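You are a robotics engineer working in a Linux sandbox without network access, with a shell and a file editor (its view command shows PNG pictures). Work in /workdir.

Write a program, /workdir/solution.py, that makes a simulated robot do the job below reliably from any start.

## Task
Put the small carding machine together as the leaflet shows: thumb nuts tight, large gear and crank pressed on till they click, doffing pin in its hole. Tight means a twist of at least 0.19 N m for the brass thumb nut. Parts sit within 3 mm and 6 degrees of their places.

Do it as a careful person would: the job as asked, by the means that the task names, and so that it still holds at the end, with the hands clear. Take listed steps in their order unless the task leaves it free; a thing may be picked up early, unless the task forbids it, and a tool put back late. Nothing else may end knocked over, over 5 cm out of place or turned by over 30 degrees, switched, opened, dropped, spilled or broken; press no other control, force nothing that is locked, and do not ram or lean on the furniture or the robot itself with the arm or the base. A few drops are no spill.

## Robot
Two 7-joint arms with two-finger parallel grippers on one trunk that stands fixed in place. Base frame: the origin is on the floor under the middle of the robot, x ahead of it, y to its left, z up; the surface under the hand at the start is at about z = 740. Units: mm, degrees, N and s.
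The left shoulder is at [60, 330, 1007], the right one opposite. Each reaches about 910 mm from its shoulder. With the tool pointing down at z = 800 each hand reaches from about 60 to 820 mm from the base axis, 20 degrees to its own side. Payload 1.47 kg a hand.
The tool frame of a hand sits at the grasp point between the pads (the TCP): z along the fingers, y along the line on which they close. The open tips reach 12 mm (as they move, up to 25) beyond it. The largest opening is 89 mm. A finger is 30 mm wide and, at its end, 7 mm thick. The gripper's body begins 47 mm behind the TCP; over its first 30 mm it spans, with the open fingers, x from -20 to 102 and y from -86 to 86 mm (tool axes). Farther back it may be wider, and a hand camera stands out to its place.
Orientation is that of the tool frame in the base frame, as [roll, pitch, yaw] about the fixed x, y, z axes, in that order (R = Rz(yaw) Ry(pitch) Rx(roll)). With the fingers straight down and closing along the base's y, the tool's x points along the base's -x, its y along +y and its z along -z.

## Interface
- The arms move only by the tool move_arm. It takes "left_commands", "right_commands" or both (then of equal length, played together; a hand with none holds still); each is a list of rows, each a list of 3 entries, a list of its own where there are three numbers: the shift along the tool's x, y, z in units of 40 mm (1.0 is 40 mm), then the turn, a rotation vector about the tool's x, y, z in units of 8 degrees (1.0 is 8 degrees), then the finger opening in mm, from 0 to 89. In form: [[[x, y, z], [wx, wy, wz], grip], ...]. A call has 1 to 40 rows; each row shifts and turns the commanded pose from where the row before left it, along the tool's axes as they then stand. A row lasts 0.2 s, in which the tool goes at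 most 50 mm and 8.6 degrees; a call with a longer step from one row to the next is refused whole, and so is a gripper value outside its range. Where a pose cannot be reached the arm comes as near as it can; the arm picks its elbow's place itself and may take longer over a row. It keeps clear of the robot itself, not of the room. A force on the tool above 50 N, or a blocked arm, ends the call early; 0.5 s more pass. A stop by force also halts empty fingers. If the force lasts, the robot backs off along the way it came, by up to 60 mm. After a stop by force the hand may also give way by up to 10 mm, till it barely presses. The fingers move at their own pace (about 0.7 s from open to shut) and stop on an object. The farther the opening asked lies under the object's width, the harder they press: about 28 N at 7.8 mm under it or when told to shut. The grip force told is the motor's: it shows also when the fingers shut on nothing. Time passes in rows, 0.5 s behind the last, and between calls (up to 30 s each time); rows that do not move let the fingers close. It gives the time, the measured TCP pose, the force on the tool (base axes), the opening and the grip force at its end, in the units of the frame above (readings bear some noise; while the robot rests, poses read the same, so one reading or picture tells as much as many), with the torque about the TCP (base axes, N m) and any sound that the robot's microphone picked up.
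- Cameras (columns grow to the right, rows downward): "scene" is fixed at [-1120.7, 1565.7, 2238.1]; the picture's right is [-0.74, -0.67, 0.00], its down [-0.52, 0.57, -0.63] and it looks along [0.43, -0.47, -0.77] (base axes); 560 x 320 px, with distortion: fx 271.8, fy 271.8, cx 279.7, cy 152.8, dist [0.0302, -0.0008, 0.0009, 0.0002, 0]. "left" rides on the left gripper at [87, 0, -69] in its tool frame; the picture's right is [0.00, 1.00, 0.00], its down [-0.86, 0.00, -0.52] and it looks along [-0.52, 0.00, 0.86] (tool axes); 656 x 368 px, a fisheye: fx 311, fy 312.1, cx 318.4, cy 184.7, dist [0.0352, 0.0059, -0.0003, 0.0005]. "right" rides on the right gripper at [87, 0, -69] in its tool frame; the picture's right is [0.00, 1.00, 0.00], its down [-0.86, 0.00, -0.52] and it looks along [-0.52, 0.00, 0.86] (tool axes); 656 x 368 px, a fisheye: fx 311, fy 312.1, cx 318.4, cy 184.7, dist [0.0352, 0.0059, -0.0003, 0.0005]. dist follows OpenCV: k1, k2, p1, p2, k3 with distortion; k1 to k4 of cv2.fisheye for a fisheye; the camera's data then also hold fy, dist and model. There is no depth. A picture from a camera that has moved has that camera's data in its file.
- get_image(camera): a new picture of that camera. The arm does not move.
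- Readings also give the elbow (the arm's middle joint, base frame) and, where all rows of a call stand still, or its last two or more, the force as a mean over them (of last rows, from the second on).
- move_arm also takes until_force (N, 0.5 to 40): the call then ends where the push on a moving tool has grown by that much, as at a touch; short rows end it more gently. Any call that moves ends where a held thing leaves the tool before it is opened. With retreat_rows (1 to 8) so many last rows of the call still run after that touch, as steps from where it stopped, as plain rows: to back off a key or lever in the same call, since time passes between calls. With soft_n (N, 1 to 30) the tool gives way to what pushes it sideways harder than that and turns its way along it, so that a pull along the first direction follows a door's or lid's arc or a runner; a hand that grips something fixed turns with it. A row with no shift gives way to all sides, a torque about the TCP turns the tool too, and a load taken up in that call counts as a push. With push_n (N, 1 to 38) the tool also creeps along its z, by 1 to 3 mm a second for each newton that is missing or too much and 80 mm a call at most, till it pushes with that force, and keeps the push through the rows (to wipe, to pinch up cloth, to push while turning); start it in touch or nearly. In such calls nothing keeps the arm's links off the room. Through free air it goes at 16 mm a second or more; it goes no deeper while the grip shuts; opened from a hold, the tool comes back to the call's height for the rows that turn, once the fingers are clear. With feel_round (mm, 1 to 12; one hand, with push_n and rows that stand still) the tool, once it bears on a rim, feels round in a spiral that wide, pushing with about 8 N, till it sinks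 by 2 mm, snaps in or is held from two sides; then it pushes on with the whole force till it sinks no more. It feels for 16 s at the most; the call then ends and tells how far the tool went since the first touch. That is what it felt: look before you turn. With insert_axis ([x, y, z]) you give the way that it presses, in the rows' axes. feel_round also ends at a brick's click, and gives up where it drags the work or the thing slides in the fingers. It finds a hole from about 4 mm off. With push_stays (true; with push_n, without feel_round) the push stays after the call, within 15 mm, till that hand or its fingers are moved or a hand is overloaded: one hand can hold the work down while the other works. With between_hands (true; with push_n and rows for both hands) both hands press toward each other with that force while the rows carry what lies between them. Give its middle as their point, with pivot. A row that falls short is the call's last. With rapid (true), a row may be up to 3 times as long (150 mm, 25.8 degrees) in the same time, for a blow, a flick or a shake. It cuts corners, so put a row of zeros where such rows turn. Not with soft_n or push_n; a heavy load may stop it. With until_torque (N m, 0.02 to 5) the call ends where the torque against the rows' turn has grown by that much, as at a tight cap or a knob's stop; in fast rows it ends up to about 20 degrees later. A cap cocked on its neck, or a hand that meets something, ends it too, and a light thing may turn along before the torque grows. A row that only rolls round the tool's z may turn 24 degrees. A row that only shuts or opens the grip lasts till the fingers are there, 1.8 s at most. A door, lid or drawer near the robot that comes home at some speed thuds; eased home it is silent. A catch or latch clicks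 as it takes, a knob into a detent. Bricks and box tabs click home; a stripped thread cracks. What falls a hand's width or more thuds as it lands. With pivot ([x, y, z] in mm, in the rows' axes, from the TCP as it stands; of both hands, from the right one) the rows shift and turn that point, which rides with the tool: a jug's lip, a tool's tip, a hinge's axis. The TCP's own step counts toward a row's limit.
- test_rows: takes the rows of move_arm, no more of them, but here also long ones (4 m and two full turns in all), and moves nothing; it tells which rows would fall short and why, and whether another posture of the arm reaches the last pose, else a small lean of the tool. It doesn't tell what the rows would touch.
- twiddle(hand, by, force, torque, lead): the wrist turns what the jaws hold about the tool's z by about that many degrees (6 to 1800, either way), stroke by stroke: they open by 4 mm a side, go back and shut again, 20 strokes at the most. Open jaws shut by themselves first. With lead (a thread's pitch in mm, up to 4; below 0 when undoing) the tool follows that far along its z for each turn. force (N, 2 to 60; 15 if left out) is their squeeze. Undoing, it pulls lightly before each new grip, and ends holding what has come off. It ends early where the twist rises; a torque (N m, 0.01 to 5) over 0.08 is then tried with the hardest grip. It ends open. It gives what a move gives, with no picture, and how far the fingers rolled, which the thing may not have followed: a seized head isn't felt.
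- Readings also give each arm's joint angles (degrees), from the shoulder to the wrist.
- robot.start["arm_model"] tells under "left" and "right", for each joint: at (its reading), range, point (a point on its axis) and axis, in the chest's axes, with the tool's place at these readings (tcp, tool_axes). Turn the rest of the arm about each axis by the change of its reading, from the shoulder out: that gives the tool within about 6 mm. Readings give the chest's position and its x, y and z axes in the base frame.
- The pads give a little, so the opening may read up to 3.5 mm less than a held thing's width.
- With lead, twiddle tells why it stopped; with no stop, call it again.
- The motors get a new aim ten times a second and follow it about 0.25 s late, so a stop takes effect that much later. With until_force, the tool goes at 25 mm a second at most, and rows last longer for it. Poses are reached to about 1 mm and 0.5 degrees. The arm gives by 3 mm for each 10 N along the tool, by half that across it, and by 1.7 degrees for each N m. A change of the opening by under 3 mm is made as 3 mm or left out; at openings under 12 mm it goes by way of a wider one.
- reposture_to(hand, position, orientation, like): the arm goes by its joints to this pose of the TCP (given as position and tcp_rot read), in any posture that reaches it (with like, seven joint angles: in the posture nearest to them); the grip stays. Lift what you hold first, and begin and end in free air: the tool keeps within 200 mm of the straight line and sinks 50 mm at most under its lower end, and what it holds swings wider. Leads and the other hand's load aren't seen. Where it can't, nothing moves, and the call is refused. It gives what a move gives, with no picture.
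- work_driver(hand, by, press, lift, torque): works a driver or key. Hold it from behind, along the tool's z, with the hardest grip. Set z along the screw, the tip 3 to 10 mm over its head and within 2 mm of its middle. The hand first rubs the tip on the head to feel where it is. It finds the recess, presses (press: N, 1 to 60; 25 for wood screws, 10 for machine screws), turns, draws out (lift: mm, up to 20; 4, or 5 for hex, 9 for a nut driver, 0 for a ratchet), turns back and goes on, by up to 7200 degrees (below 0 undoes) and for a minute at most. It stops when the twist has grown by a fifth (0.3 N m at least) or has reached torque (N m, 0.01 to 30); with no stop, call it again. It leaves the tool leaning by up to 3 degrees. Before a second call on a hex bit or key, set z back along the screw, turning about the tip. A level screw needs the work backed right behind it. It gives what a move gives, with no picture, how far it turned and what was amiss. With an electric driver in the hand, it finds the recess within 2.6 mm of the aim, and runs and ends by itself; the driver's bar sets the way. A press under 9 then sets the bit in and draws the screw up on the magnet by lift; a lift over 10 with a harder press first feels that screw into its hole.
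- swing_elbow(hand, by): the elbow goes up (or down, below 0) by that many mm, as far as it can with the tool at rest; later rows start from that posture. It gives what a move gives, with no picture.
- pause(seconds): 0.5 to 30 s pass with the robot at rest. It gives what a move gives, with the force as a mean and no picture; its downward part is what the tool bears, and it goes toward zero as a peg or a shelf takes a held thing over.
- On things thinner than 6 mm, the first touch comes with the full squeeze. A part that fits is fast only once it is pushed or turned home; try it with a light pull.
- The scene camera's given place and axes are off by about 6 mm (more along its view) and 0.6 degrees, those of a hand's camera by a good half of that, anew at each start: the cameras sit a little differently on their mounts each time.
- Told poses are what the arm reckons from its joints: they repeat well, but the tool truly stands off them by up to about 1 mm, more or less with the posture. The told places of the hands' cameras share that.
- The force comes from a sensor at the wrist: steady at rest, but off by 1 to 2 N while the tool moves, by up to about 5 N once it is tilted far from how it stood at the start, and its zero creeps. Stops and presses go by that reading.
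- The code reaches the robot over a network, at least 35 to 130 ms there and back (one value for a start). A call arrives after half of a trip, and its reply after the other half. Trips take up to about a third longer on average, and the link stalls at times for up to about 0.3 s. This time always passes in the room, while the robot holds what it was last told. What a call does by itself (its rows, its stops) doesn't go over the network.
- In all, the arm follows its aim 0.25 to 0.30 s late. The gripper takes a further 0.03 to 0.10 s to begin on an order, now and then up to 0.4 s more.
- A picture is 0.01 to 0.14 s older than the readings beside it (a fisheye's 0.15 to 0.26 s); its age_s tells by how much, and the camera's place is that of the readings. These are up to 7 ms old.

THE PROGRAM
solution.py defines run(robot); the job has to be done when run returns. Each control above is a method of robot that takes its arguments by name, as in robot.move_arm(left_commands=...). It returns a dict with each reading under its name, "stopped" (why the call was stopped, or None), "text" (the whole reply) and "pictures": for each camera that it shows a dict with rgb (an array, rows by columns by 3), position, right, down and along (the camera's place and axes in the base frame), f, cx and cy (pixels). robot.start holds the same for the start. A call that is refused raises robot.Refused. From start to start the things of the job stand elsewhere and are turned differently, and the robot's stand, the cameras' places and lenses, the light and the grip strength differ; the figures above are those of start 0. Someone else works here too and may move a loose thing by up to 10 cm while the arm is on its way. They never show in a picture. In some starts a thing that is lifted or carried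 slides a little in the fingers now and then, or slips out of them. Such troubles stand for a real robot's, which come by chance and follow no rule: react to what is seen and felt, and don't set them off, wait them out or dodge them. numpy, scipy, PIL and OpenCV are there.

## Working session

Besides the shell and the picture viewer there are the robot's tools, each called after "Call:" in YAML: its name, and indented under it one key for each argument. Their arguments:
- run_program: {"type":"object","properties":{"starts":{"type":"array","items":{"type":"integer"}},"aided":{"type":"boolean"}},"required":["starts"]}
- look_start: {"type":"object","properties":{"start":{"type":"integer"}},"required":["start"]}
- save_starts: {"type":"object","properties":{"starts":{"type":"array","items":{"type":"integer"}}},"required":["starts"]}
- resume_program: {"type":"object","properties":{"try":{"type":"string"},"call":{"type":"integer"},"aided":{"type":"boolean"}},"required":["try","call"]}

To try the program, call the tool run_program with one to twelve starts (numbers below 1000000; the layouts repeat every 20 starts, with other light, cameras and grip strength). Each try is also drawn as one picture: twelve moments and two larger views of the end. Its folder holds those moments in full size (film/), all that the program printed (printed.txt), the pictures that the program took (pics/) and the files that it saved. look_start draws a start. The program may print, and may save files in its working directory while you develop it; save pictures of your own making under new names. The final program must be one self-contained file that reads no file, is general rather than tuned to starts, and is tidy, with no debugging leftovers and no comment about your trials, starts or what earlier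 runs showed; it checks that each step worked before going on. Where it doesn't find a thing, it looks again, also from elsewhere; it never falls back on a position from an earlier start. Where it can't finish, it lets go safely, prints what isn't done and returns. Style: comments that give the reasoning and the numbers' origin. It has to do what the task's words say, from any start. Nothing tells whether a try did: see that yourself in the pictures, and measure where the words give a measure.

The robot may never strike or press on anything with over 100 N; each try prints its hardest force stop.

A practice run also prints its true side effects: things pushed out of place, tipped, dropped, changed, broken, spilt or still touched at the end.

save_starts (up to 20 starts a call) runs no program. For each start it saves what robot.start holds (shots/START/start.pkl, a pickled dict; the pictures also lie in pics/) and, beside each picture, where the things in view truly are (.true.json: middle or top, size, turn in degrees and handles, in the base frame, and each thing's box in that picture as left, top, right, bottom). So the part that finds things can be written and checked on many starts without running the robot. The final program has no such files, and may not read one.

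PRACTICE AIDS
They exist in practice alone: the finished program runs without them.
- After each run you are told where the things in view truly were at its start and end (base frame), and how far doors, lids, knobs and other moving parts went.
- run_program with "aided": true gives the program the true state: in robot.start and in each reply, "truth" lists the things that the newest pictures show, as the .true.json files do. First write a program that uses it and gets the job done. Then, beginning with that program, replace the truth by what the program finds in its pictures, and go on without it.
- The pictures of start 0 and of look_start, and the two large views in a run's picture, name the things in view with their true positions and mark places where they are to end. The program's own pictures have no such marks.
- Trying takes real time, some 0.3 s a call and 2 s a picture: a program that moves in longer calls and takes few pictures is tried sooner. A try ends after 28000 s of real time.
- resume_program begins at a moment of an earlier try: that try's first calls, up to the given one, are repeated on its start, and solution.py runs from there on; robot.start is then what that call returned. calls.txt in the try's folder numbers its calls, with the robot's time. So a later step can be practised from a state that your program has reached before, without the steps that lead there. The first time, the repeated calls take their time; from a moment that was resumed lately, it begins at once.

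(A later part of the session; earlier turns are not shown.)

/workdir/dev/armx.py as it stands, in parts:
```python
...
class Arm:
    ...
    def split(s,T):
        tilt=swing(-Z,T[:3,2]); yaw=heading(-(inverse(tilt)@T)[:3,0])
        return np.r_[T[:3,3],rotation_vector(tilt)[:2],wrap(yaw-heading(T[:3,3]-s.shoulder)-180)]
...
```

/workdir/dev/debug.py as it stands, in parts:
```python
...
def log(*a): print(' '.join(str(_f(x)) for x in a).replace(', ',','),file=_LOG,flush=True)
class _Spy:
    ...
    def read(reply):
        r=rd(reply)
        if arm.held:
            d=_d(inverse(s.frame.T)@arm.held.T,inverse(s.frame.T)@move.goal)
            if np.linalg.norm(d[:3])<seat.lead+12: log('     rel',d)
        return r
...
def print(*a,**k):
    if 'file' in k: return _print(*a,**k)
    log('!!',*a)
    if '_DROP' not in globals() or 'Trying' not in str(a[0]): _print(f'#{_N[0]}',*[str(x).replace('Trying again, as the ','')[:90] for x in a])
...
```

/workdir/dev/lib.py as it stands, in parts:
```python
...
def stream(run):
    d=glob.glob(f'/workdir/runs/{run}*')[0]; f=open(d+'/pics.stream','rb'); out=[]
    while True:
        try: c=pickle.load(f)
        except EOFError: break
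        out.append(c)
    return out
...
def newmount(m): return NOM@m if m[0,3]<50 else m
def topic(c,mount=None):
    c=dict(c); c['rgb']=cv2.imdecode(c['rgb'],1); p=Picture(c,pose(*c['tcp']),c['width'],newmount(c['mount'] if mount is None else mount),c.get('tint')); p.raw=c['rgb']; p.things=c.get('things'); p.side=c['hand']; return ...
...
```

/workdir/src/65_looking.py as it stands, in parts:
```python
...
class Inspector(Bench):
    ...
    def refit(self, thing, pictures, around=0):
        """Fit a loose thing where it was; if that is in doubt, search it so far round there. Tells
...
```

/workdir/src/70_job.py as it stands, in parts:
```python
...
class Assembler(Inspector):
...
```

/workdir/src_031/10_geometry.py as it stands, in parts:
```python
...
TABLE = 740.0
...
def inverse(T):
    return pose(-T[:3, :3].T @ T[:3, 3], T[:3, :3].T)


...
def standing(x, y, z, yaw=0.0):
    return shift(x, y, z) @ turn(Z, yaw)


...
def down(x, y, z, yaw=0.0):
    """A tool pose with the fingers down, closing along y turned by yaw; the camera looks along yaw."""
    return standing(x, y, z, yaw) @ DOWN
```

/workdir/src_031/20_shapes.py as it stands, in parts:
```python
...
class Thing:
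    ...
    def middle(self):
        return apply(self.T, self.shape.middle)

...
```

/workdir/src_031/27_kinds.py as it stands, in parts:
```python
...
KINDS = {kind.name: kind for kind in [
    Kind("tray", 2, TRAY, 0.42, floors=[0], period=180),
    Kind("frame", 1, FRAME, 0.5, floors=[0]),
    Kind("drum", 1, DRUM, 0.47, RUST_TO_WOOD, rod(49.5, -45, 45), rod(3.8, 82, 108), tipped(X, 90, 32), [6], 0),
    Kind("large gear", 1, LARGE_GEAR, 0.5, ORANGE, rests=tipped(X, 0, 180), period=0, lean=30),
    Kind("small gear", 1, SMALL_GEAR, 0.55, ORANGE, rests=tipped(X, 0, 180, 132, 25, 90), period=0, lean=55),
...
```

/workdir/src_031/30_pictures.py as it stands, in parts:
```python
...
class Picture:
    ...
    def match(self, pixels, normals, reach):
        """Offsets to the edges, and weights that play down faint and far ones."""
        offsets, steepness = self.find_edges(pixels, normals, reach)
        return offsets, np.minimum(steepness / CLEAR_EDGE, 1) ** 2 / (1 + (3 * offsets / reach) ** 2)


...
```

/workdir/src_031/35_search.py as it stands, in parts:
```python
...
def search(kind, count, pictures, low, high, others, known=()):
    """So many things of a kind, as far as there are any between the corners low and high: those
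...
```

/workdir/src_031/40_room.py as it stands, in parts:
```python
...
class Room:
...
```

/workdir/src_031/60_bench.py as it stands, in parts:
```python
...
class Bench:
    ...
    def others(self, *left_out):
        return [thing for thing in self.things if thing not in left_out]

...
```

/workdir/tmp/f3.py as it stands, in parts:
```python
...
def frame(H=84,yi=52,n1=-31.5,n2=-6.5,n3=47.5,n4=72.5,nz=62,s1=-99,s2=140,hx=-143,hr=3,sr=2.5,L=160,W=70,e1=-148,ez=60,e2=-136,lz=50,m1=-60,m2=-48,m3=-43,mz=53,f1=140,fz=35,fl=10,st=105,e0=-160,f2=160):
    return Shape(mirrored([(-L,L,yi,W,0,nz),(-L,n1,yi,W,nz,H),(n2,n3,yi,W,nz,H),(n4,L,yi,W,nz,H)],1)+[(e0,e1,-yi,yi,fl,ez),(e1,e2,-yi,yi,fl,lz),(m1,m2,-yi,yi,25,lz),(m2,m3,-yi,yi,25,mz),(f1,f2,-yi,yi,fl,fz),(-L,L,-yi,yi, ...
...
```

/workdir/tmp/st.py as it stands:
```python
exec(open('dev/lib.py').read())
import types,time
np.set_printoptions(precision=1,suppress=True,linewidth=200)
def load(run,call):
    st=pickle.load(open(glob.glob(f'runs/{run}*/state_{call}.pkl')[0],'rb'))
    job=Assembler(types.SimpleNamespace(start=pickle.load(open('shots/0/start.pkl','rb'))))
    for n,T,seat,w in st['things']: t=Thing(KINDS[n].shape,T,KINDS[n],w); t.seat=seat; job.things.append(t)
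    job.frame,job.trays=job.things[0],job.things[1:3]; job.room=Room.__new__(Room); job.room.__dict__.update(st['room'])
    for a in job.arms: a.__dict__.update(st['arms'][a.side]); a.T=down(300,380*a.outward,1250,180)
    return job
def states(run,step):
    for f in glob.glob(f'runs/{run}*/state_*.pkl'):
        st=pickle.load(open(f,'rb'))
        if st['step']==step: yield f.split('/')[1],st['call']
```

View /workdir/tmp/a.png

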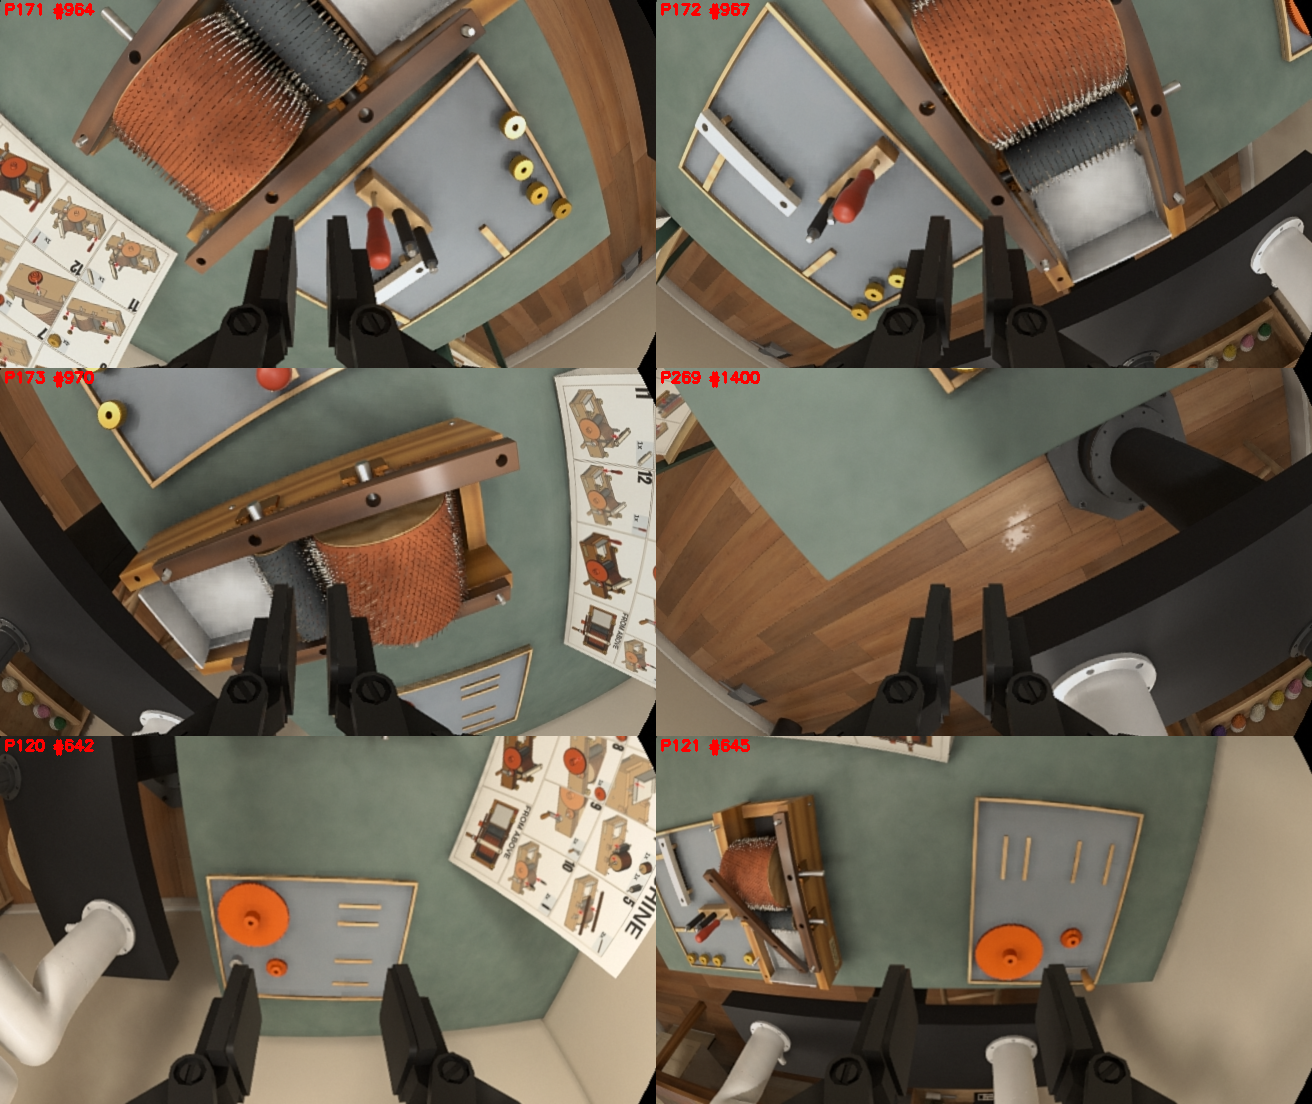

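```bash
cd /workdir && cat src/40_room.py; sed -n 1,261p src/30_pictures.py; cat dev/lib.py; cat tmp/d2.py
```

```text
# ----------------------------------------------------------------------------
# The room: the table, the walls or shelves beside it, and the leaflet at its back.
# ----------------------------------------------------------------------------

class Room:
    LEAFLET_LEAN, LEAFLET_TOP = 0.4, TABLE + 285  # to be safe: it leans back by 0.58 and is 265 high

    def __init__(self, pictures, things):
        grid = plan_grid((150, -950), (1150, 950), 5, TABLE)
        bare = cv2.morphologyEx(np.uint8(bare_table(pictures, grid) > 0.5), cv2.MORPH_OPEN, np.ones((4, 4)))
        _, labels, stats, _ = cv2.connectedComponentsWithStats(bare)
        bare = (bare > 0) & (stats[labels, cv2.CC_STAT_AREA] > 600)
        self.low, self.high = grid[bare].min(0)[:2], grid[bare].max(0)[:2]

        # The leaflet is the largest patch that is neither bare nor near the trays or the frame.
        points = grid.reshape(-1, 3)
        unknown = ~bare.ravel() & (self.inset(points) > 10)
        for thing in things:
            unknown &= thing.shape.distance(apply(inverse(thing.T), points)) > 15
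        unknown = cv2.morphologyEx(np.uint8(unknown).reshape(bare.shape), cv2.MORPH_OPEN, np.ones((9, 9)))
        count, labels, stats, _ = cv2.connectedComponentsWithStats(unknown)
        leaflet = labels == 1 + np.argmax(stats[1:, cv2.CC_STAT_AREA]) if count > 1 else unknown > 0
        # Its foot, as an x for each y, widened by 20 mm to either side.
        self.ys = grid[0, :, 1]
        self.foot = cv2.erode(np.float32(np.where(leaflet, grid[..., 0], 2000).min(0)), np.ones((9, 1))).ravel()

    def inset(self, points):
        """How far within the table's edges points lie."""
        return np.minimum(points[..., :2] - self.low, self.high - points[..., :2]).min(-1)

    def before_leaflet(self, points):
        foot = np.interp(points[..., 1], self.ys, self.foot) + self.LEAFLET_LEAN * (points[..., 2] - TABLE)
        return np.maximum(foot - points[..., 0], points[..., 2] - self.LEAFLET_TOP)

    def space(self, points):
        """How far points keep from the leaflet and from the walls, which may stand right at the table's sides."""
        y = points[..., 1]
        return np.minimum(np.minimum(y - self.low[1], self.high[1] - y), self.before_leaflet(points))
# ----------------------------------------------------------------------------
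# Pictures, and fitting shapes to the edges in them.
# ----------------------------------------------------------------------------

CLEAR_EDGE = 12.0  # colour change per pixel from which an edge counts in full; grain makes about 3
WIDE_REACH = 30  # pixels: some 20 mm from the usual viewing distance
TABLE_TINT = np.array([-0.07, -0.09, 0.0])  # the table's log(R/G), log(B/G) against those of grey


def tints(rgb):
    """log(R/G), log(B/G) and log(G); the offset keeps grain in dark pixels from counting."""
    red, green, blue = np.moveaxis(np.log(rgb + 8), -1, 0)
    return np.stack([red - green, blue - green, green], -1)


def table_tint(pictures):
    """The tint of the greenest quarter of what the pictures show between the arms."""
    grid = plan_grid((350, -500), (750, 500), 6, TABLE).reshape(-1, 3)
    seen = np.concatenate([tints(p.sample(p.project(grid[p.shows(grid)])[None])[0]) for p in pictures])
    seen = seen[seen[:, 2] > np.median(seen[:, 2]) - 0.5]
    greenness = -3 * seen[:, 0] - seen[:, 1]
    return np.median(seen[greenness > np.percentile(greenness, 75)], 0)


def plan_grid(low, high, cell, z):
    x, y = np.meshgrid(np.arange(low[0], high[0], cell), np.arange(low[1], high[1], cell), indexing="ij")
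    return np.stack([x, y, z + 0 * x], -1)


class Picture:
    def __init__(self, data, tool, width, mount, tint):
        """tool, width: the hand's pose and opening; mount: the camera in the tool frame; tint: the
        table's, as this camera shows it. The camera's told place is not used, as it can be 2 mm off
        the told tool's, and the hand goes by that one."""
        self.rgb = cv2.GaussianBlur(data["rgb"].astype(np.float32), (0, 0), 0.6)
        self.tool = tool
        self.focal = np.array([data["f"], data["fy"]])
        self.centre = np.array([data["cx"], data["cy"]])
        self.dist = data["dist"]
        self.blinds = [Thing(hand_shape(round(width), whole=False), tool)]  # the hand, and then what it carries
        self.tint, self.painted = tint, {}
        self.remount(mount)

    def remount(self, mount):
        self.camera = self.tool @ mount
        self.eye = self.camera[:3, 3]

    def _stretch(self, angle):
        k, t = self.dist, angle ** 2
        return 1 + t * (k[0] + t * (k[1] + t * (k[2] + t * k[3])))

    def project(self, points, camera=None):
        camera = self.camera if camera is None else camera
        p = (np.asarray(points, float) - camera[:3, 3]) @ camera[:3, :3]
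        r = np.hypot(p[..., 0], p[..., 1]) + 1e-9
        angle = np.minimum(np.arctan2(r, p[..., 2]), 1.6)
        return self.centre + self.focal * p[..., :2] * (angle * self._stretch(angle) / r)[..., None]

    def ray(self, pixels):
        p = (np.asarray(pixels, float) - self.centre) / self.focal
        angle = r = np.linalg.norm(p, axis=-1, keepdims=True) + 1e-9
        for _ in range(6):
            angle = r / self._stretch(angle)
        return np.concatenate([p / r * np.sin(angle), np.cos(angle)], -1) @ self.camera[:3, :3].T

    def at_height(self, pixels, z):
        ray = self.ray(pixels)
        return self.eye + ray * (z - self.eye[2]) / np.minimum(ray[..., 2:], -1e-3)

    def inside(self, pixels, margin=4):
        """Within the picture, and short of the lens's dark corners."""
        size = np.array(self.rgb.shape[1::-1])
        return (((pixels > margin) & (pixels < size - 1 - margin)).all(-1)
                & (np.linalg.norm((pixels - self.centre) / self.focal, axis=-1) < 1.05))

    def sample(self, pixels, image=None):
        pixels = pixels.astype(np.float32)
        return cv2.remap(self.rgb if image is None else image, pixels[..., 0], pixels[..., 1],
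                         cv2.INTER_LINEAR, borderMode=cv2.BORDER_REPLICATE)

    def looks_like(self, paint):
        """For each pixel, how well it goes with this paint, from 0 to 1. Where red is
        overexposed, the surface may be redder than it shows."""
        if paint not in self.painted:
            red, blue, lightness = np.moveaxis(tints(self.rgb) - (self.tint - TABLE_TINT).astype(np.float32), -1, 0)
            red = red + np.float32([0, 0.3, 0.6])[:, None, None] * (self.rgb[..., 0] > 245)
            values = np.degrees(np.arctan2(-blue, red)), np.hypot(red, blue), lightness
            fades = 6, 0.25 * max(paint.saturation[0], 0.1), 0.12
            beyond = [(value - np.clip(value, *span)) / fade for value, span, fade in zip(values, paint, fades)]
            self.painted[paint] = np.exp(-sum(b ** 2 for b in beyond)).max(0)
        return self.painted[paint]

    def shows(self, points, others=()):
        """Which points are in view: hidden neither by the hand nor by the other things."""
        seen = self.inside(self.project(points))
        rays = unit(points - self.eye)
        for thing in [*self.blinds, *others]:
            way = thing.middle - self.eye
            doubt = seen & (way @ way - (rays @ way) ** 2 < thing.shape.radius ** 2)
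            if doubt.any():
                back, grow = inverse(thing.T), 1.0 if thing in self.blinds else -0.15
                seen[doubt] = ~thing.shape.hides(apply(back, points[doubt]), apply(back, self.eye), grow)
        return seen

    def shows_of(self, grid, others=()):
        """The same for a plan grid; every third point each way tells enough."""
        coarse = grid[1::3, 1::3]
        seen = self.shows(coarse.reshape(-1, 3), others).reshape(coarse.shape[:2])
        return cv2.resize(np.float32(seen), grid.shape[1::-1])

    def outline(self, shape, T, others=()):
        """The shape's edge points in view: their rows in shape.outline, places in the shape's frame,
        pixels, and unit normals in the picture."""
        edges = shape.outline(apply(inverse(T), self.eye))
        rows = np.flatnonzero(self.shows(apply(T, edges[:, :3]), [Thing(shape, T), *others]))
        points = edges[rows, :3]
        pixels = self.project(apply(T, points))
        along = unit(self.project(apply(T, points + 0.1 * edges[rows, 3:])) - pixels)
        return rows, points, pixels, along[:, ::-1] * (1, -1)

    def shows_enough(self, thing, others):
        """Whether enough of a thing's edges are in view to tell if it is there."""
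        return len(self.outline(thing.shape, thing.T, others)[0]) > 40

    def peaks(self, pixels, normals, reach):
        """Along each normal, in half pixels from -reach to reach: how steep an edge peaks there
        (else 0), and its exact offset."""
        offsets = np.arange(-reach - 1, reach + 1.01, 0.5)
        across = pixels[:, None] + normals[:, None] * offsets[:, None]
        along = (normals[:, ::-1] * (1, -1))[:, None]
        profile = sum(self.sample(across + along * k) for k in (-1, 0, 1)) / 3
        slope = np.linalg.norm(profile[:, 2:] - profile[:, :-2], axis=2)
        before, here, after = slope[:, :-2], slope[:, 1:-1], slope[:, 2:]
        peak = (here >= before) & (here > after)
        return (here * peak,
                offsets[2:-2] + 0.25 * peak * (before - after) / np.minimum(before - 2 * here + after, -1e-6))

    def find_edges(self, pixels, normals, reach):
        """The offset along each normal of the likeliest edge within reach, and its steepness."""
        steepness, offsets = self.peaks(pixels, normals, reach)
        best = np.arange(len(pixels)), np.argmax(np.sqrt(steepness) * np.exp(-(offsets / reach) ** 2), 1)
        return offsets[best], steepness[best]

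    def match(self, pixels, normals, reach):
        """Offsets to the edges, and weights that play down faint and far ones."""
        offsets, steepness = self.find_edges(pixels, normals, reach)
        return offsets, np.minimum(steepness / CLEAR_EDGE, 1) ** 2 / (1 + (3 * offsets / reach) ** 2)


def best_change(peaks, J, slack, x):
    """Search widely for the change of x that puts most edge points on peaks; J tells how each
    point moves with it. Keeps the best guesses and scatters round them, ever more narrowly."""
    random = np.random.default_rng(0)
    pick = random.permutation(len(J))[:500]
    peaks, J = np.minimum(peaks[pick] / CLEAR_EDGE, 1).astype(np.float32) ** 2, J[pick]
    guesses = np.vstack([0 * x, 1.3 * slack * random.normal(size=(2500, len(x))) - x])
    for blur in (2.5, 2.0, 1.5, 1.2, 1.0, 0.8):
        worth = np.zeros_like(peaks)
        for k in range(-int(4 * blur), int(4 * blur) + 1):
            worth = np.maximum(worth, np.roll(peaks, k, 1) * np.exp(-(k / 2 / blur) ** 2))
        worth[:, [0, -1]] = 0
        column = np.clip(2 * J @ guesses.T + peaks.shape[1] / 2, 0, peaks.shape[1] - 1).astype(int)
        score = np.take_along_axis(worth, column, 1).sum(0) - (((x + guesses) / slack) ** 2).sum(1)
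        best = guesses[np.argsort(-score)[:40]]
        scatter = np.linalg.cholesky(np.linalg.inv(J.T @ J / len(J) * (2.5 / blur) ** 2 + np.diag((3 / slack) ** 2)))
        guesses = np.vstack([best, best.repeat(20, 0) + random.normal(size=(800, len(x))) @ scatter.T])
    return best[0]


def align(sightings, x, slack, searches):
    """Change the numbers x, which are expected within slack of zero, till the shapes' edges lie on
    those in the pictures. A sighting is a picture, a shape, its pose as a function of x, and the
    things that may hide it. Gives x and the spread that is left in it."""
    slack = spread = np.maximum(slack, 1e-3)
    for reach in [WIDE_REACH] * searches + [2.5, 2, 1.5]:
        J, found = [], []
        for picture, shape, place, others in sightings:
            T = place(x)
            _, points, pixels, normals = picture.outline(shape, T, others)
            if len(points):
                varied = np.array([apply(place(x + dx), points) for dx in 1e-3 * np.eye(len(x))])
                J.append(((picture.project(varied) - pixels) * normals).sum(2).T / 1e-3)
                found.append(picture.peaks(pixels, normals, reach)[0] if reach == WIDE_REACH
                             else np.stack(picture.match(pixels, normals, reach), 1))
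        if not J:
            break
        J, found = np.concatenate(J), np.concatenate(found)
        if reach == WIDE_REACH:
            x = x + best_change(found, J, slack, x)
        else:
            offsets, weights = found.T
            H = J.T @ (J * weights[:, None]) + np.diag(slack ** -2.0)
            x = x + np.linalg.solve(H, J.T @ (weights * offsets) - x / slack ** 2)
            spread = np.sqrt(np.diag(np.linalg.inv(H)))
    return x, spread


def fit(shape, expected, pictures, slack, pivot=None, others=(), searches=1):
    """The pose near the expected one at which the shape fits the pictures best. slack tells how far
    off it may be: three shifts and three turns in the pivot's frame (else at its middle, in base axes)."""
    pivot = pose(apply(expected, shape.middle)) if pivot is None else pivot
    local = inverse(pivot) @ expected

    def place(x):
        return pivot @ nudge(x) @ local
    return place(align([(picture, shape, place, others) for picture in pictures], np.zeros(6), slack, searches)[0])


def calibrate(pictures, things, others, searches):
    """Find how a camera truly sits on its mount, from the open fingers and from things that stand flat
    and are seen from all sides. Moves the things and the pictures' cameras; gives the mount."""
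    def place(x, k):
        return things[k].T @ standing(x[6 + 3 * k], x[7 + 3 * k], 0, x[8 + 3 * k])

    def seeming(picture, k, x):
        T = picture.tool if k is None else place(x, k)
        return picture.camera @ inverse(nudge(x)) @ inverse(picture.camera) @ T

    blend = copy.copy(pictures[0])  # in the pictures' mean, the fingers stand out from a blur
    blend.rgb, blend.blinds = np.mean([picture.rgb for picture in pictures], 0), []
    sightings = [(blend, FINGERS, functools.partial(seeming, blend, None), [])] + [
        (picture, thing.shape, functools.partial(seeming, picture, k),
         [other for other in others if other is not thing])
        for k, thing in enumerate(things) for picture in pictures]
    slack = np.r_[2, 2, 4, 0.4, 0.4, 0.4, np.tile((3, 3, 1.5), len(things))]
    x, _ = align(sightings, 0 * slack, slack, searches)
    for k, thing in enumerate(things):
        thing.T = place(x, k)
    mount = inverse(blend.tool) @ blend.camera @ nudge(x)
    for picture in pictures:
        picture.remount(mount)
    return mount


def matches(shape, T, pictures, others=(), within=1):
    """For each of the shape's edge points in view, how well a picture bears it out within so many pixels."""
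    found = [np.zeros(3)]
    for picture in pictures:
        _, _, pixels, normals = picture.outline(shape, T, others)
        if len(pixels):
            offsets, steepness = picture.find_edges(pixels, normals, 2 * within)
            found.append(np.minimum(steepness / CLEAR_EDGE, 1) * np.exp(-(offsets / within) ** 2))
    return np.concatenate(found)


def agreement(shape, T, pictures, others=(), within=1, least=0):
    """The share of those points that are borne out. If fewer than least are in view, the rest count against it."""
    found = matches(shape, T, pictures, others, within)
    return found.sum() / max(len(found), least)


def plan_view(pictures, paint, grid, others=()):
    """For each point of a grid, how well the pictures agree that there is this paint. What lies
    higher or lower falls on other points in each picture, so the geometric mean thins it out;
    one added vote against does the same for points that few pictures show."""
    total, count = np.full(grid.shape[:2], np.log(0.1)), np.ones(grid.shape[:2])
    for picture in pictures:
        seen = picture.shows_of(grid, others)
        total += seen * np.log(0.1 + picture.sample(picture.project(grid), picture.looks_like(paint)))
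        count += seen
    return np.exp(total / count) - 0.1
import glob,pickle,sys,os
os.chdir('/workdir')
_src=''.join(open(f).read() for f in sorted(glob.glob('/workdir/src/*.py')))
exec(compile(_src,'all','exec'))
def overlay(pic,items,crop=None,zoom=3,others=(),size=None):
    im=np.clip(pic.rgb,0,255).astype(np.uint8)[:,:,::-1]; pts=[]
    for sh,T in items: pts.append(pic.outline(sh,T,others)[2])
    allp=np.concatenate(pts)
    if crop is None:
        c=pic.project(apply(items[0][1],items[0][0].middle)) if not len(allp) else (allp.min(0)+allp.max(0))/2
        h=30 if not len(allp) else (allp.max(0)-allp.min(0)).max()/2+8
        crop=(c[0]-h,c[1]-h,2*h,2*h)
    if size: zoom=size/crop[2]
    M=np.array([[zoom,0,-crop[0]*zoom],[0,zoom,-crop[1]*zoom]],float)
    im=cv2.warpAffine(im,M,(int(round(crop[2]*zoom)),int(round(crop[3]*zoom))),flags=cv2.INTER_CUBIC)
    for k,p in enumerate(pts):
        for u,v in (p-crop[:2])*zoom: cv2.circle(im,(int(u*16),int(v*16)),12,[(255,255,0),(255,0,255),(0,255,0)][k%3],-1,cv2.LINE_AA,4)
    return im
def sheet(ims,name,cols=4):
    h=max(i.shape[0] for i in ims); w=max(i.shape[1] for i in ims); rows=-(-len(ims)//cols)
    out=np.zeros((rows*h,cols*w,3),np.uint8)
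    for k,i in enumerate(ims): out[k//cols*h:k//cols*h+i.shape[0],k%cols*w:k%cols*w+i.shape[1]]=i
    cv2.imwrite(name,out)
def survey(path,mounts=None):
    return [Picture(c,pose(*c['tcp']),c['width'],np.eye(4) if mounts is None else mounts[c['hand']]) for c in pickle.load(open(path,'rb'))]
def dimfit(make,dims,Ts,pics,sig,mount=None,reaches=(8,6,4,3,3,2,2,1.5,1.5),others=(),dsig=3):
    """joint fit of named dims, poses of several instances (in own frame, prior sig) and maybe the mount"""
    names=list(dims); d0=np.array([dims[n] for n in names],float); nd=len(names); x=np.zeros(nd+6*len(Ts)+6)
    prior=np.concatenate([np.full(nd,float(dsig)),np.tile(sig,len(Ts)),[20,20,20,3,3,3] if mount is not None else np.full(6,1e-6)]).astype(float)
    M0=[inverse(p.told)@p.camera for p in pics] if mount is None else [mount]*len(pics)
    mk=lambda v: make(**dict(zip(names,v)))
    for reach in reaches:
        sh=mk(d0+x[:nd]); shs=[mk(d0+x[:nd]+1e-4*np.eye(nd)[k]) for k in range(nd)]; H=np.diag(1/prior**2); g=-x/prior**2; res=[]
        for p,m in zip(pics,M0):
            p.remount(m@nudge(x[-6:]))
            for i,T0 in enumerate(Ts):
                o=nd+6*i; T=T0@nudge(x[o:o+6]); rows,P,uv,n=p.outline(sh,T,others)
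                if not len(P): continue
                off,st=p.find_edges(uv,n,reach); J=np.zeros((len(P),len(x))); e=apply(inverse(T),p.eye)
                f=lambda q:((q-uv)*n).sum(1)/1e-4
                for k in range(nd):
                    E=shs[k].outline(e)
                    if len(E)==len(sh.outline(e)): J[:,k]=f(p.project(apply(T,E[rows,:3])))
                for k in range(6):
                    dx=1e-4*np.eye(6)[k]
                    J[:,o+k]=f(p.project(apply(T0@nudge(x[o:o+6]+dx),P))); J[:,k-6]=f(p.project(apply(T,P),p.told@m@nudge(x[-6:]+dx)))
                w=np.minimum(st/15,1)**2/(1+(off/(reach/3))**2)/0.5**2
                H+=J.T@(J*w[:,None]); g+=J.T@(w*off); res.append(off[st>10])
        x+=np.linalg.solve(H,g)
    for p,m in zip(pics,M0): p.remount(m@nudge(x[-6:]))
    sd=np.sqrt(np.diag(np.linalg.inv(H)))
    print(' '.join(f'{n}={v:.1f}'+('?' if s>0.3 else '') for n,v,s in zip(names,d0+x[:nd],sd)),'| med',np.round(np.median(abs(np.concatenate(res))),2))
    Ts=[T@nudge(x[nd+6*i:nd+6*i+6]) for i,T in enumerate(Ts)]
    for T in Ts: print('   ',np.round(T[:3,3],1),np.round(heading(T[:3,0]),1),np.round(angle_between(T[:3,2],Z),1))
    if mount is not None: mount=mount@nudge(x[-6:]); print('mount',np.round(mount[:3,3],2),np.round(rotation_vector(mount),2))
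    return dict(zip(names,d0+x[:nd])),Ts,mount
def ortho(p,T,x0,x1,y0,y1,res,grid=10):
    xx,yy=np.meshgrid(np.arange(x0,x1,res),np.arange(y1,y0,-res))
    im=np.clip(p.sample(p.project(apply(T,np.stack([xx,yy,xx*0],-1)))),0,255).astype(np.uint8)[:,:,::-1].copy()
    for x in range(int(np.ceil(x0/grid))*grid,x1,grid):
        u=int(round((x-x0)/res)); cv2.line(im,(u,0),(u,8),(255,255,0),1)
        if x%(2*grid)==0: cv2.putText(im,str(x),(u-8,20),0,0.35,(255,255,0),1)
    for y in range(int(np.ceil(y0/grid))*grid,y1,grid):
        v=int(round((y1-y)/res)); cv2.line(im,(0,v),(8,v),(255,255,0),1)
        if y%(2*grid)==0: cv2.putText(im,str(y),(10,v+4),0,0.35,(255,255,0),1)
    return im
def stream(run):
    d=glob.glob(f'/workdir/runs/{run}*')[0]; f=open(d+'/pics.stream','rb'); out=[]
    while True:
        try: c=pickle.load(f)
        except EOFError: break
        out.append(c)
    return out
NOM=pose((87,0,-69),Rotation.from_euler('xyz',(-31.13,0,90),degrees=True).as_matrix())
def newmount(m): return NOM@m if m[0,3]<50 else m
def topic(c,mount=None):
    c=dict(c); c['rgb']=cv2.imdecode(c['rgb'],1); p=Picture(c,pose(*c['tcp']),c['width'],newmount(c['mount'] if mount is None else mount),c.get('tint')); p.raw=c['rgb']; p.things=c.get('things'); p.side=c['hand']; return p
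np.set_printoptions(suppress=True,precision=2,linewidth=200)
SETS=['017_start%d'%n for n in (20,21,22,23,24)]+['019_start45']+['017_start26','017_start27','019_start48','017_start29']+['018_start%d'%n for n in range(30,40)]
def dataset(i):
    P=[topic(c) for c in stream(SETS[i])[:20]]; d=glob.glob(f'/workdir/runs/{SETS[i]}')[0]
    for s in('left','right'):
        Q=[p for p in P if p.side==s]; t=table_tint(Q[:5 if SETS[i]>'018' else 4])
        for p in Q: p.tint=t
    return [p for p in P if p.side=='left'],[p for p in P if p.side=='right'],pickle.load(open(d+'/truth.pkl','rb'))
KIND=dict(frame=('FRAME',0),block=('BLOCK',0),pan=('PAN',0),roller=('ROLLER',0),drum=('DRUM',0),rail=('RAIL',0),post=('POST',0),gear=('SMALL_GEAR',0),packing=('BRUSH',0),pin=('PIN',0),nut=('NUT',0))
def truth_things(tr):
    out=[]
    for t in tr:
        k=[k for k in KIND if k in t['name']][0]; sh=globals()[KIND[k][0]]; R=turn(Z,t['yaw'])
        if k in('roller','drum'): R=R@turn(X,90)
        th=Thing(sh,pose(t['centre'])@R@pose(-sh.middle)); th.name=dict(packing='brush',gear='small gear').get(k,k); th.tilt=t['tilt']; out.append(th)
    get=lambda n:[t for t in tr if n in t['name']][0]
    pan,drum=get('pan'),get('drum')
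    out.append(Thing(TRAY,standing(*pan['centre'][:2],740,pan['yaw']+90)@shift(-110.4,70.6,0)))
    out.append(Thing(TRAY,standing(*drum['centre'][:2],740,drum['yaw']+90)@shift(-64,58.5,0)))
    out[0].T[2,3]=740; out[-1].name=out[-2].name='tray'
    return out
def calibrated(i):
    L,R,tr=dataset(i); c=pickle.load(open('/workdir/tmp/cal.pkl','rb'))[i]; th=truth_things(tr)
    for t,(n,T) in zip(th,c['things']): t.T=T
    for p in L+R: p.remount(newmount(c[p.side]))
    return L,R,th
import sys; A=sys.argv[1:]; sys.argv=sys.argv[:1]
exec(open('tmp/p.py').read().split("if __name__")[0])
np.set_printoptions(precision=0,suppress=True,linewidth=200)
for i in map(int,A):
    b=bench(i,False); t0=time.time(); G=b.frame_place(); out=[f"{time.time()-t0:.0f}s low {b.room.low[0]}",f'{b.frame.T[:2,3]} {heading(b.frame.T[:3,0]):.0f}>{G[:2,3]} {heading(G[:3,0]):.1f}']
    if not np.less(gap(G,b.frame.T),(12,2.5)).all():
        try: p,_=b.plan_carry(G); out.append(f'carry {gap(p[-1],G)[0]:.0f}')
        except Trouble: out.append('NOCARRY')
    b.frame.T=G
    for seat in SEATS[:5]:
        t=b.loose(seat.name)[0]; t.seat=seat.T
    t=b.loose('drum')[0]
    for dy in (-2.5,0,2.5):
        b.move_frame(G@turn(Z,dy)); t0=time.time(); m,c=b.plan_next(t,SEATS[5]); out.append(f'{c:.1f} {m.grasp.final} {time.time()-t0:.0f}s')
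    print(i,*out,flush=True)
```

```bash
cd /workdir && ls dev; cat dev/debug.py 2>/dev/null | head -150; python3 - <<'E'
exec(open('dev/lib.py').read())
S=stream('031_start304'); c=S[171]; print(c.keys()); print(c['truth'][:3] if c.get('truth') else None); print([(n,s is not None) for n,T,s in c['things']])
E
```

```text
armx.py
ba.py
base.py
build.py
cam.py
debug.py
drop.py
e1.py
e2.py
e3.py
e4.py
e5.py
e6.py
e7.py
e8.py
ed.py
k.sh
l.sh
lib.py
m.py
par.sh
s1.py
s2.py
v.py
x.py
# ---- development only ----
import pickle as _pk, base64 as _b64, time as _time, zlib as _zl, traceback as _tb
_LOG=open('log.txt','w'); _PICS=open('pics.stream','wb'); _N=[globals().get('_N0',0)]; _NP=[0]; _JOB=[]; _T0=_time.time()
def _f(x):
    if isinstance(x,np.ndarray) and x.shape==(4,4): return f'<{np.round(x[:3,3],1).tolist()} hx{heading(x[:3,0]):.1f} z{np.round(x[:3,2],3).tolist()}>'
    if isinstance(x,(np.ndarray,float,np.floating)): return np.round(x,2).tolist()
    if isinstance(x,(list,tuple)) and x and isinstance(x[0],(float,np.floating)): return np.round(x,2).tolist()
    return x
def log(*a): print(' '.join(str(_f(x)) for x in a).replace(', ',','),file=_LOG,flush=True)
class _Spy:
    def __init__(s,robot):
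        s._r=robot; s.start=robot.start; s.Refused=robot.Refused
        if _STATE: s.start=dict(robot.pause(seconds=0.5)); _N[0]+=1; s.start['pictures']={k:dict(right=X,down=Y,along=Z,position=X) for k in('left','right')}
    def __getattr__(s,name):
        def call(**k):
            _N[0]+=1
            try: r=getattr(s._r,name)(**k)
            except s.Refused as e: log(f'  #{_N[0]} {name} REFUSED',e); raise
            side=k.get('hand') or k.get('camera') or ('right' if 'right_commands' in k and 'left_commands' not in k else 'left' if 'left_commands' in k else getattr(s,'_side') if '_side' in s.__dict__ else 'left')
            s._side=side
            opts={a:(len(b) if 'commands' in a else _f(b)) for a,b in k.items() if a not in('hand','camera','position','orientation','like','insert_axis')}
            extra=[l for l in r['text'].split('\n') if l and not l.startswith(('left_','right_','chest','t:','stops so far')) and 'joints allow' not in l]
            if name in('get_image',): log(f'  #{_N[0]} image {side} P{_NP[0]}',r.get(side+'_position'))
            elif side+'_position' in r: log(f'  #{_N[0]} t{r["t"]:.0f} {side[0]} {name[:5]}',*[f'{a[:7]}={b}' for a,b in opts.items()],r[side+'_position'],r[side+'_tcp_rot'],'F',r[side+'_ft_force'],'M',r[side+'_wrist_torque'],'w',r[side+'_width'],r[side+'_grip_force'],'q',[round(q) for q in r[side+'_joint angles']],'ely',round(r[side+'_elbow'][1]),*[e.replace('stopped in row','STOP').replace('the force on the tool changed by as much as was asked; the commanded pose now lies on the row','touch').replace("'s line, as far along as the tool got",'')[:260] for e in extra])
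            else: log(f'  #{_N[0]} {name}',*extra)
            if 'left_commands' in k and 'right_commands' in k: log('        r',r['right_position'],r['right_tcp_rot'],'F',r['right_ft_force'],'M',r['right_wrist_torque'],'w',r['right_width'],'q',[round(q) for q in r['right_joint angles']],'ely',round(r['right_elbow'][1]))
            return r
        return call
def _spylook(s):
    rep=s.robot.get_image(camera=s.side); data=rep['pictures'][s.side]; c=dict(data); c['truth']=rep.get('truth'); c['rgb']=cv2.imencode('.png',data['rgb'])[1]; j=_JOB[0]
    c.update(tcp=(s.T[:3,3],s.T[:3,:3]),hand=s.side,width=s.width,v2=1,mount=s.mount,tint=s.tint,call=_N[0],things=[(t.kind.name,t.T,t.seat is not None) for t in j.things],held=j.things.index(s.held) if s.held in j.things else None)
    _pk.dump(c,_PICS); _PICS.flush(); p=Picture(data,s.T,s.width,s.mount,s.tint); p.number=_NP[0]; _NP[0]+=1
    return p
Arm.look=_spylook
def checkpoint(job,step):
    st=dict(things=[(t.kind.name,t.T,t.seat,t.worth) for t in job.things],room=job.room.__dict__,known=job.frame_known_to and job.frame_known_to.side,
        arms={a.side:dict(mount=a.mount,grip=a.grip,tint=a.tint) for a in job.arms},step=step,call=_N[0])
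    _pk.dump(st,open(f'state_{_N[0]}.pkl','wb')); log(f'== STEP {step} {"frame" if step==0 else "end" if step>len(SEATS) else SEATS[step-1].name} call {_N[0]} real {_time.time()-_T0:.0f} cpu {_time.process_time():.0f}')
def restore(job,st):
    job.things=[]
    for n,T,seat,w in st['things']: t=Thing(KINDS[n].shape,T,KINDS[n],w); t.seat=seat; job.things.append(t)
    job.frame,job.trays=job.things[0],job.things[1:3]; job.room=Room.__new__(Room); job.room.__dict__.update(st['room'])
    for a in job.arms:
        a.__dict__.update(st['arms'][a.side])
        if a.mount[0,3]<50: a.mount=pose((87,0,-69),Rotation.from_euler('xyz',(-31.13,0,90),degrees=True).as_matrix())@a.mount
    job.frame_known_to={a.side:a for a in job.arms}.get(st['known']); return st['step']
def _trace(cls,name,after,before=None):
    f=getattr(cls,name)
    def g(s,*a,**k):
        b=before(s,*a) if before else None; r=f(s,*a,**k); after(s,r,b,*a); return r
    setattr(cls,name,g)
def _d(A,B): return np.r_[A[:3,3]-B[:3,3],rotation_vector(A@inverse(B))].round(1)
_trace(Inspector,'refit',lambda s,r,b,t,P,*a: log('refit',t.kind.name,r,t.T,'by',_d(t.T,b),'w',t.worth,[worth(t.kind,t.T,[p],s.others(t)) for p in P]),lambda s,t,*a:t.T)
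_trace(Inspector,'fit_frame',lambda s,r,b,arm,P: log('frame',arm.side,r,s.frame.T,'by',_d(s.frame.T,b),'w',s.frame.worth),lambda s,*a:s.frame.T)
_trace(Inspector,'find_parts',lambda s,r,b,*a: [log('found',t.kind.name,t.T,t.worth) for t in s.things if t.seat is None]+[log('mount',a.mount[:3,3],Rotation.from_matrix(a.mount[:3,:3]).as_euler('xyz',degrees=True)) for a in s.arms]+[log('room',s.room.low,s.room.high,s.room.foot.min())])
def _hold(s,r,b,arm):
    D=arm.hold@inverse(b); p=[0,0,finger_tip(arm.width)-5]; bl=r.blinds.pop(); ag=[agreement(arm.held.shape,arm.T@h,[r],within=2) for h in (b,arm.hold)]; r.blinds.append(bl)
    log('hold',arm.held.kind.name,apply(D,p)-p,rotation_vector(D),'agree',ag,'frame',agreement(FRAME,s.frame.T,[r],s.others(s.frame)))
_trace(Assembler,'check_hold',_hold,lambda s,arm:arm.hold)
_trace(Assembler,'fetch',lambda s,r,b,seat: r and log('fetched',seat.name,r.arm.side,'final',r.grasp.final,'tilt',tilt_of(r.arm.T),'goal',r.goal))
_ins=Assembler.insert
def _insert(s,seat,move):
    arm=move.arm; rd=arm.read; last=[None]
    def read(reply):
        r=rd(reply)
        if arm.held:
            d=_d(inverse(s.frame.T)@arm.held.T,inverse(s.frame.T)@move.goal)
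            if np.linalg.norm(d[:3])<seat.lead+12: log('     rel',d)
        return r
    arm.read=read
    try: return _ins(s,seat,move)
    finally: del arm.read
Assembler.insert=_insert
_conf=Assembler.inspect
def _confirm(s,seat):
    global worth
    w=worth; t=s.placed[0]
    def spy(k,T,P,o,*_):
        v=w(k,T,P,o)
        if k is t.kind: log('confirm',k.name,_d(inverse(s.frame.T)@T,t.seat),'w',v)
        return v
    worth=spy
    try: return _conf(s,seat)
    finally: worth=w
Assembler.inspect=_confirm
_print=print
def print(*a,**k):
    if 'file' in k: return _print(*a,**k)
    log('!!',*a)
    if '_DROP' not in globals() or 'Trying' not in str(a[0]): _print(f'#{_N[0]}',*[str(x).replace('Trying again, as the ','')[:90] for x in a])
_RNG=np.random.default_rng(); _DROPPED=set()
def _drops():
    tr=Arm.travel
    def travel(s,goals,pace=1,**o):
        t=s.held
        if t and not o and t.seat is None and t.kind.name!='frame' and id(t) not in _DROPPED:
            _DROPPED.add(id(t))
            if _RNG.random()<_DROP.get(t.kind.name,_DROP['']):
                P=[(n,T) for n,(A,B) in enumerate(zip([s.T,*goals],goals)) for T in s.path(A,B,45,8)]; k=int(_RNG.integers(0,len(P))); a=max(k-3,0)
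                if a: tr(s,goals[:P[a][0]]+[P[a][1]],pace)
                R=s.rows_through(([T for n,T in P]+[P[-1][1]]*3)[a+(a>0):k+3])
                for r in R[-3:]: r[2]=min(89,s.width+14)
                s.play(R); s.rest(); log('!! DROP',t.kind.name,t.T,'in frame',apply(inverse(_JOB[0].frame.T),t.middle)); s.jaws(0)
                raise Trouble('dropped '+t.kind.name)
        return tr(s,goals,pace,**o)
    Arm.travel=travel
def run(robot):
    if '_DROP' in globals(): _drops()
    robot=_Spy(robot); job=Assembler(robot); _JOB.append(job)
    steps=[job.place_frame]+[functools.partial(job.build,seat) for seat in SEATS]; k=0
    try:
        if _STATE: k=restore(job,_pk.loads(_zl.decompress(_b64.b64decode(_STATE))))
        else: job.survey()
        while k<min(len(steps),globals().get('_UNTIL',99)):
            checkpoint(job,k); globals()['_STEP']=k
            try: job.attempt(steps[k])
            except Trouble as e:
                if '_DROP' not in globals() or k<10: raise
                print('SKIPPED step',k,e); job.recover()
            k+=1
        checkpoint(job,k); print('done',k)
        for a in job.arms: job.park(a)
    except (Trouble,robot.Refused) as e: print('STOPPED at step',k,e)
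    except Exception: log(_tb.format_exc()); print('CRASH',_tb.format_exc()[-140:])
_att=Assembler.recover
def _recover(s):
    r=_att(s)
    if '_STEP' in globals() and not any(a.held for a in s.arms) and s.placed is None: checkpoint(s,_STEP)
    return r
Assembler.recover=_recover
_trace(Bench,'plan_drag',lambda s,r,b,t: log('!! DRAG',t.kind.name,t.T,r[0].side,r[1],r[2]))
dict_keys(['position', 'right', 'down', 'along', 'f', 'cx', 'cy', 'fy', 'dist', 'model', 'age_s', 'rgb', 'truth', 'tcp', 'hand', 'width', 'v2', 'mount', 'tint', 'call', 'things', 'held'])
[{'name': 'carder frame', 'centre': [520.0, -64.0, 792.0], 'size': [320.0, 140.0, 105.0], 'yaw': -3.0, 'tilt': 0, 'foot_top_z': [740.0, 845.0]}, {'name': 'bronze bearing block', 'centre': [584.0, -6.0, 813.0], 'size': [32.0, 25.0, 22.0], 'yaw': -4.0, 'tilt': 0, 'foot_top_z': [802.0, 824.0]}, {'name': 'bronze bearing block', 'centre': [506.0, -1.0, 813.0], 'size': [32.0, 25.0, 22.0], 'yaw': 177.0, 'tilt': 0, 'foot_top_z': [802.0, 824.0]}]
[('frame', True), ('tray', True), ('tray', True), ('drum', True), ('large gear', True), ('small gear', True), ('roller', True), ('crank', True), ('pan', True), ('brush', True), ('rail', True), ('rail', True), ('rack', True), ('pin', True), ('post', True), ('post', True), ('nut', True), ('nut', True), ('nut', True), ('nut', True), ('block', True), ('block', True), ('block', True), ('block', True)]
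```

```bash
cd /workdir && cat > tmp/mk.py <<'E'
"""collect the look_round cases of drop runs -> tmp/cases.pkl"""
exec(open('dev/lib.py').read())
import re
NAMES={'block':'bearing block','small gear':'small','large gear':'large','brush':'brush','pin':'doffing','post':'post','nut':'nut','rail':'rail','pan':'pan','drum':'drum','roller':'roller','crank':'crank'}
cases=[]
for d in sorted(sum([glob.glob(f'runs/{a}_*') for a in sys.argv[1:]],[])):
    S=stream(d[5:]); L=open(d+'/log.txt').read().split('\n'); st=pickle.load(open(sorted(glob.glob(d+'/state_*'))[0],'rb'))
    if not cases: print(sorted({t['name'] for c in S[:20] for t in c['truth']}))
    for i,l in enumerate(L):
        m=re.match(r'!! DROP (.*?) <',l)
        if not m: continue
        name=m.group(1); pics=[]
        for l2 in L[i+1:]:
            mm=re.search(r'image \w+ P(\d+)',l2)
            if mm: pics.append(int(mm.group(1)))
            if l2.startswith('refit') or l2.startswith('== STEP'): break
        if not l2.startswith('refit '+name): print('skip',d,l[:40],l2[:50]); continue
        P=[S[k] for k in pics[-3:]]
        k=[k for k,(n,T,s) in enumerate(P[-1]['things']) if n==name and not s and abs(T[2,3]-(standing(0,0,TABLE)@KINDS[name].rests[0])[2,3])<1e-6]
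        cases.append(dict(run=d[5:],name=name,nums=pics[-3:],pics=P,index=k[0],room=st['room'],line=l2,drop=l,later=[c['truth'] for c in S[pics[-3]:pics[-1]+1]]))
pickle.dump(cases,open('tmp/cases.pkl','wb')); print(len(cases))
E
python3 tmp/mk.py 031
```

```text
['black brush post', 'brass thumb nut', 'bronze bearing block', 'carder frame', 'dark cap rail', 'large toothed drum', 'red doffing pin', 'small orange gear', 'small packing brush', 'small toothed roller', 'white feed pan']
67
```

```bash
cd /workdir && cat > tmp/bm.py <<'E'
"""bm.py PART NPARTS [names]: run look_round's refit on the drop cases"""
exec(open('tmp/st.py').read())
TN={'block':'bronze bearing block','small gear':'small orange gear','brush':'small packing brush','pin':'red doffing pin','post':'black brush post','nut':'brass thumb nut','rail':'dark cap rail','pan':'white feed pan','drum':'large toothed drum','roller':'small toothed roller','large gear':'large','crank':'crank'}
CASES=pickle.load(open('tmp/cases.pkl','rb'))
def setup(c):
    job=Assembler(types.SimpleNamespace(start=pickle.load(open('shots/0/start.pkl','rb'))))
    P=[topic(p) for p in c['pics']]
    for n,T,seat in c['pics'][-1]['things']:
        t=Thing(KINDS[n].shape,T,KINDS[n],0.5); job.things.append(t); t.seat=seat or None
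    job.frame,job.trays=job.things[0],job.things[1:3]; job.room=Room.__new__(Room); job.room.__dict__.update(c['room'])
    for t in job.things:
        if t.seat is not None: t.seat=inverse(job.frame.T)@t.T
    for a in job.arms: a.T=down(300,380*a.outward,1250,180); a.mount=newmount(c['pics'][0]['mount'])
    thing=job.things[c['index']]; thing.upset=True
    tr={tuple(t['centre']):t for T in c['later'] for t in T if t['name']==TN[c['name']]}.values()
    tr=[t for t in tr if all(np.linalg.norm(o.middle-t['centre'])>9 for o in job.others(thing) if o.kind is thing.kind)]
    return job,thing,P,tr
if __name__=='__main__' and len(sys.argv)>2:
  for k,c in enumerate(CASES):
    if k%int(sys.argv[2])!=int(sys.argv[1]) or sys.argv[3:] and c['name'] not in sys.argv[3:] and str(k) not in sys.argv[3:]: continue
    job,thing,P,tr=setup(c); t0=time.time(); at=thing.middle
    r=job.refit(thing,P,170)
    e=min([np.linalg.norm(thing.middle-t['centre']) for t in tr],default=-1)
    print(k,c['run'][-3:],c['name'],'OK ' if r and 0<=e<6 else '-- ' if not r else '?? ' if not tr else 'BAD',f'e {e:.0f} w {thing.worth:.2f} {time.time()-t0:.0f}s',thing.middle.round() if r else '',[(t['centre'],t['tilt'],round(np.linalg.norm(at[:2]-t['centre'][:2]))) for t in tr],flush=True)
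E
cat > tmp/bm.sh <<'E'
cd /workdir; export OMP_NUM_THREADS=1 OPENBLAS_NUM_THREADS=1
python3 tmp/bm.py 0 2 "$@" > tmp/b0 2>&1 & python3 tmp/bm.py 1 2 "$@" > tmp/b1 2>&1; wait; cat tmp/b0 tmp/b1 | sort -n > tmp/b
E
time bash tmp/bm.sh; cat tmp/b
```

```text
Still running in the background as job /tmp/bash_jobs.1000/da893843d28d (pid 20314).
```

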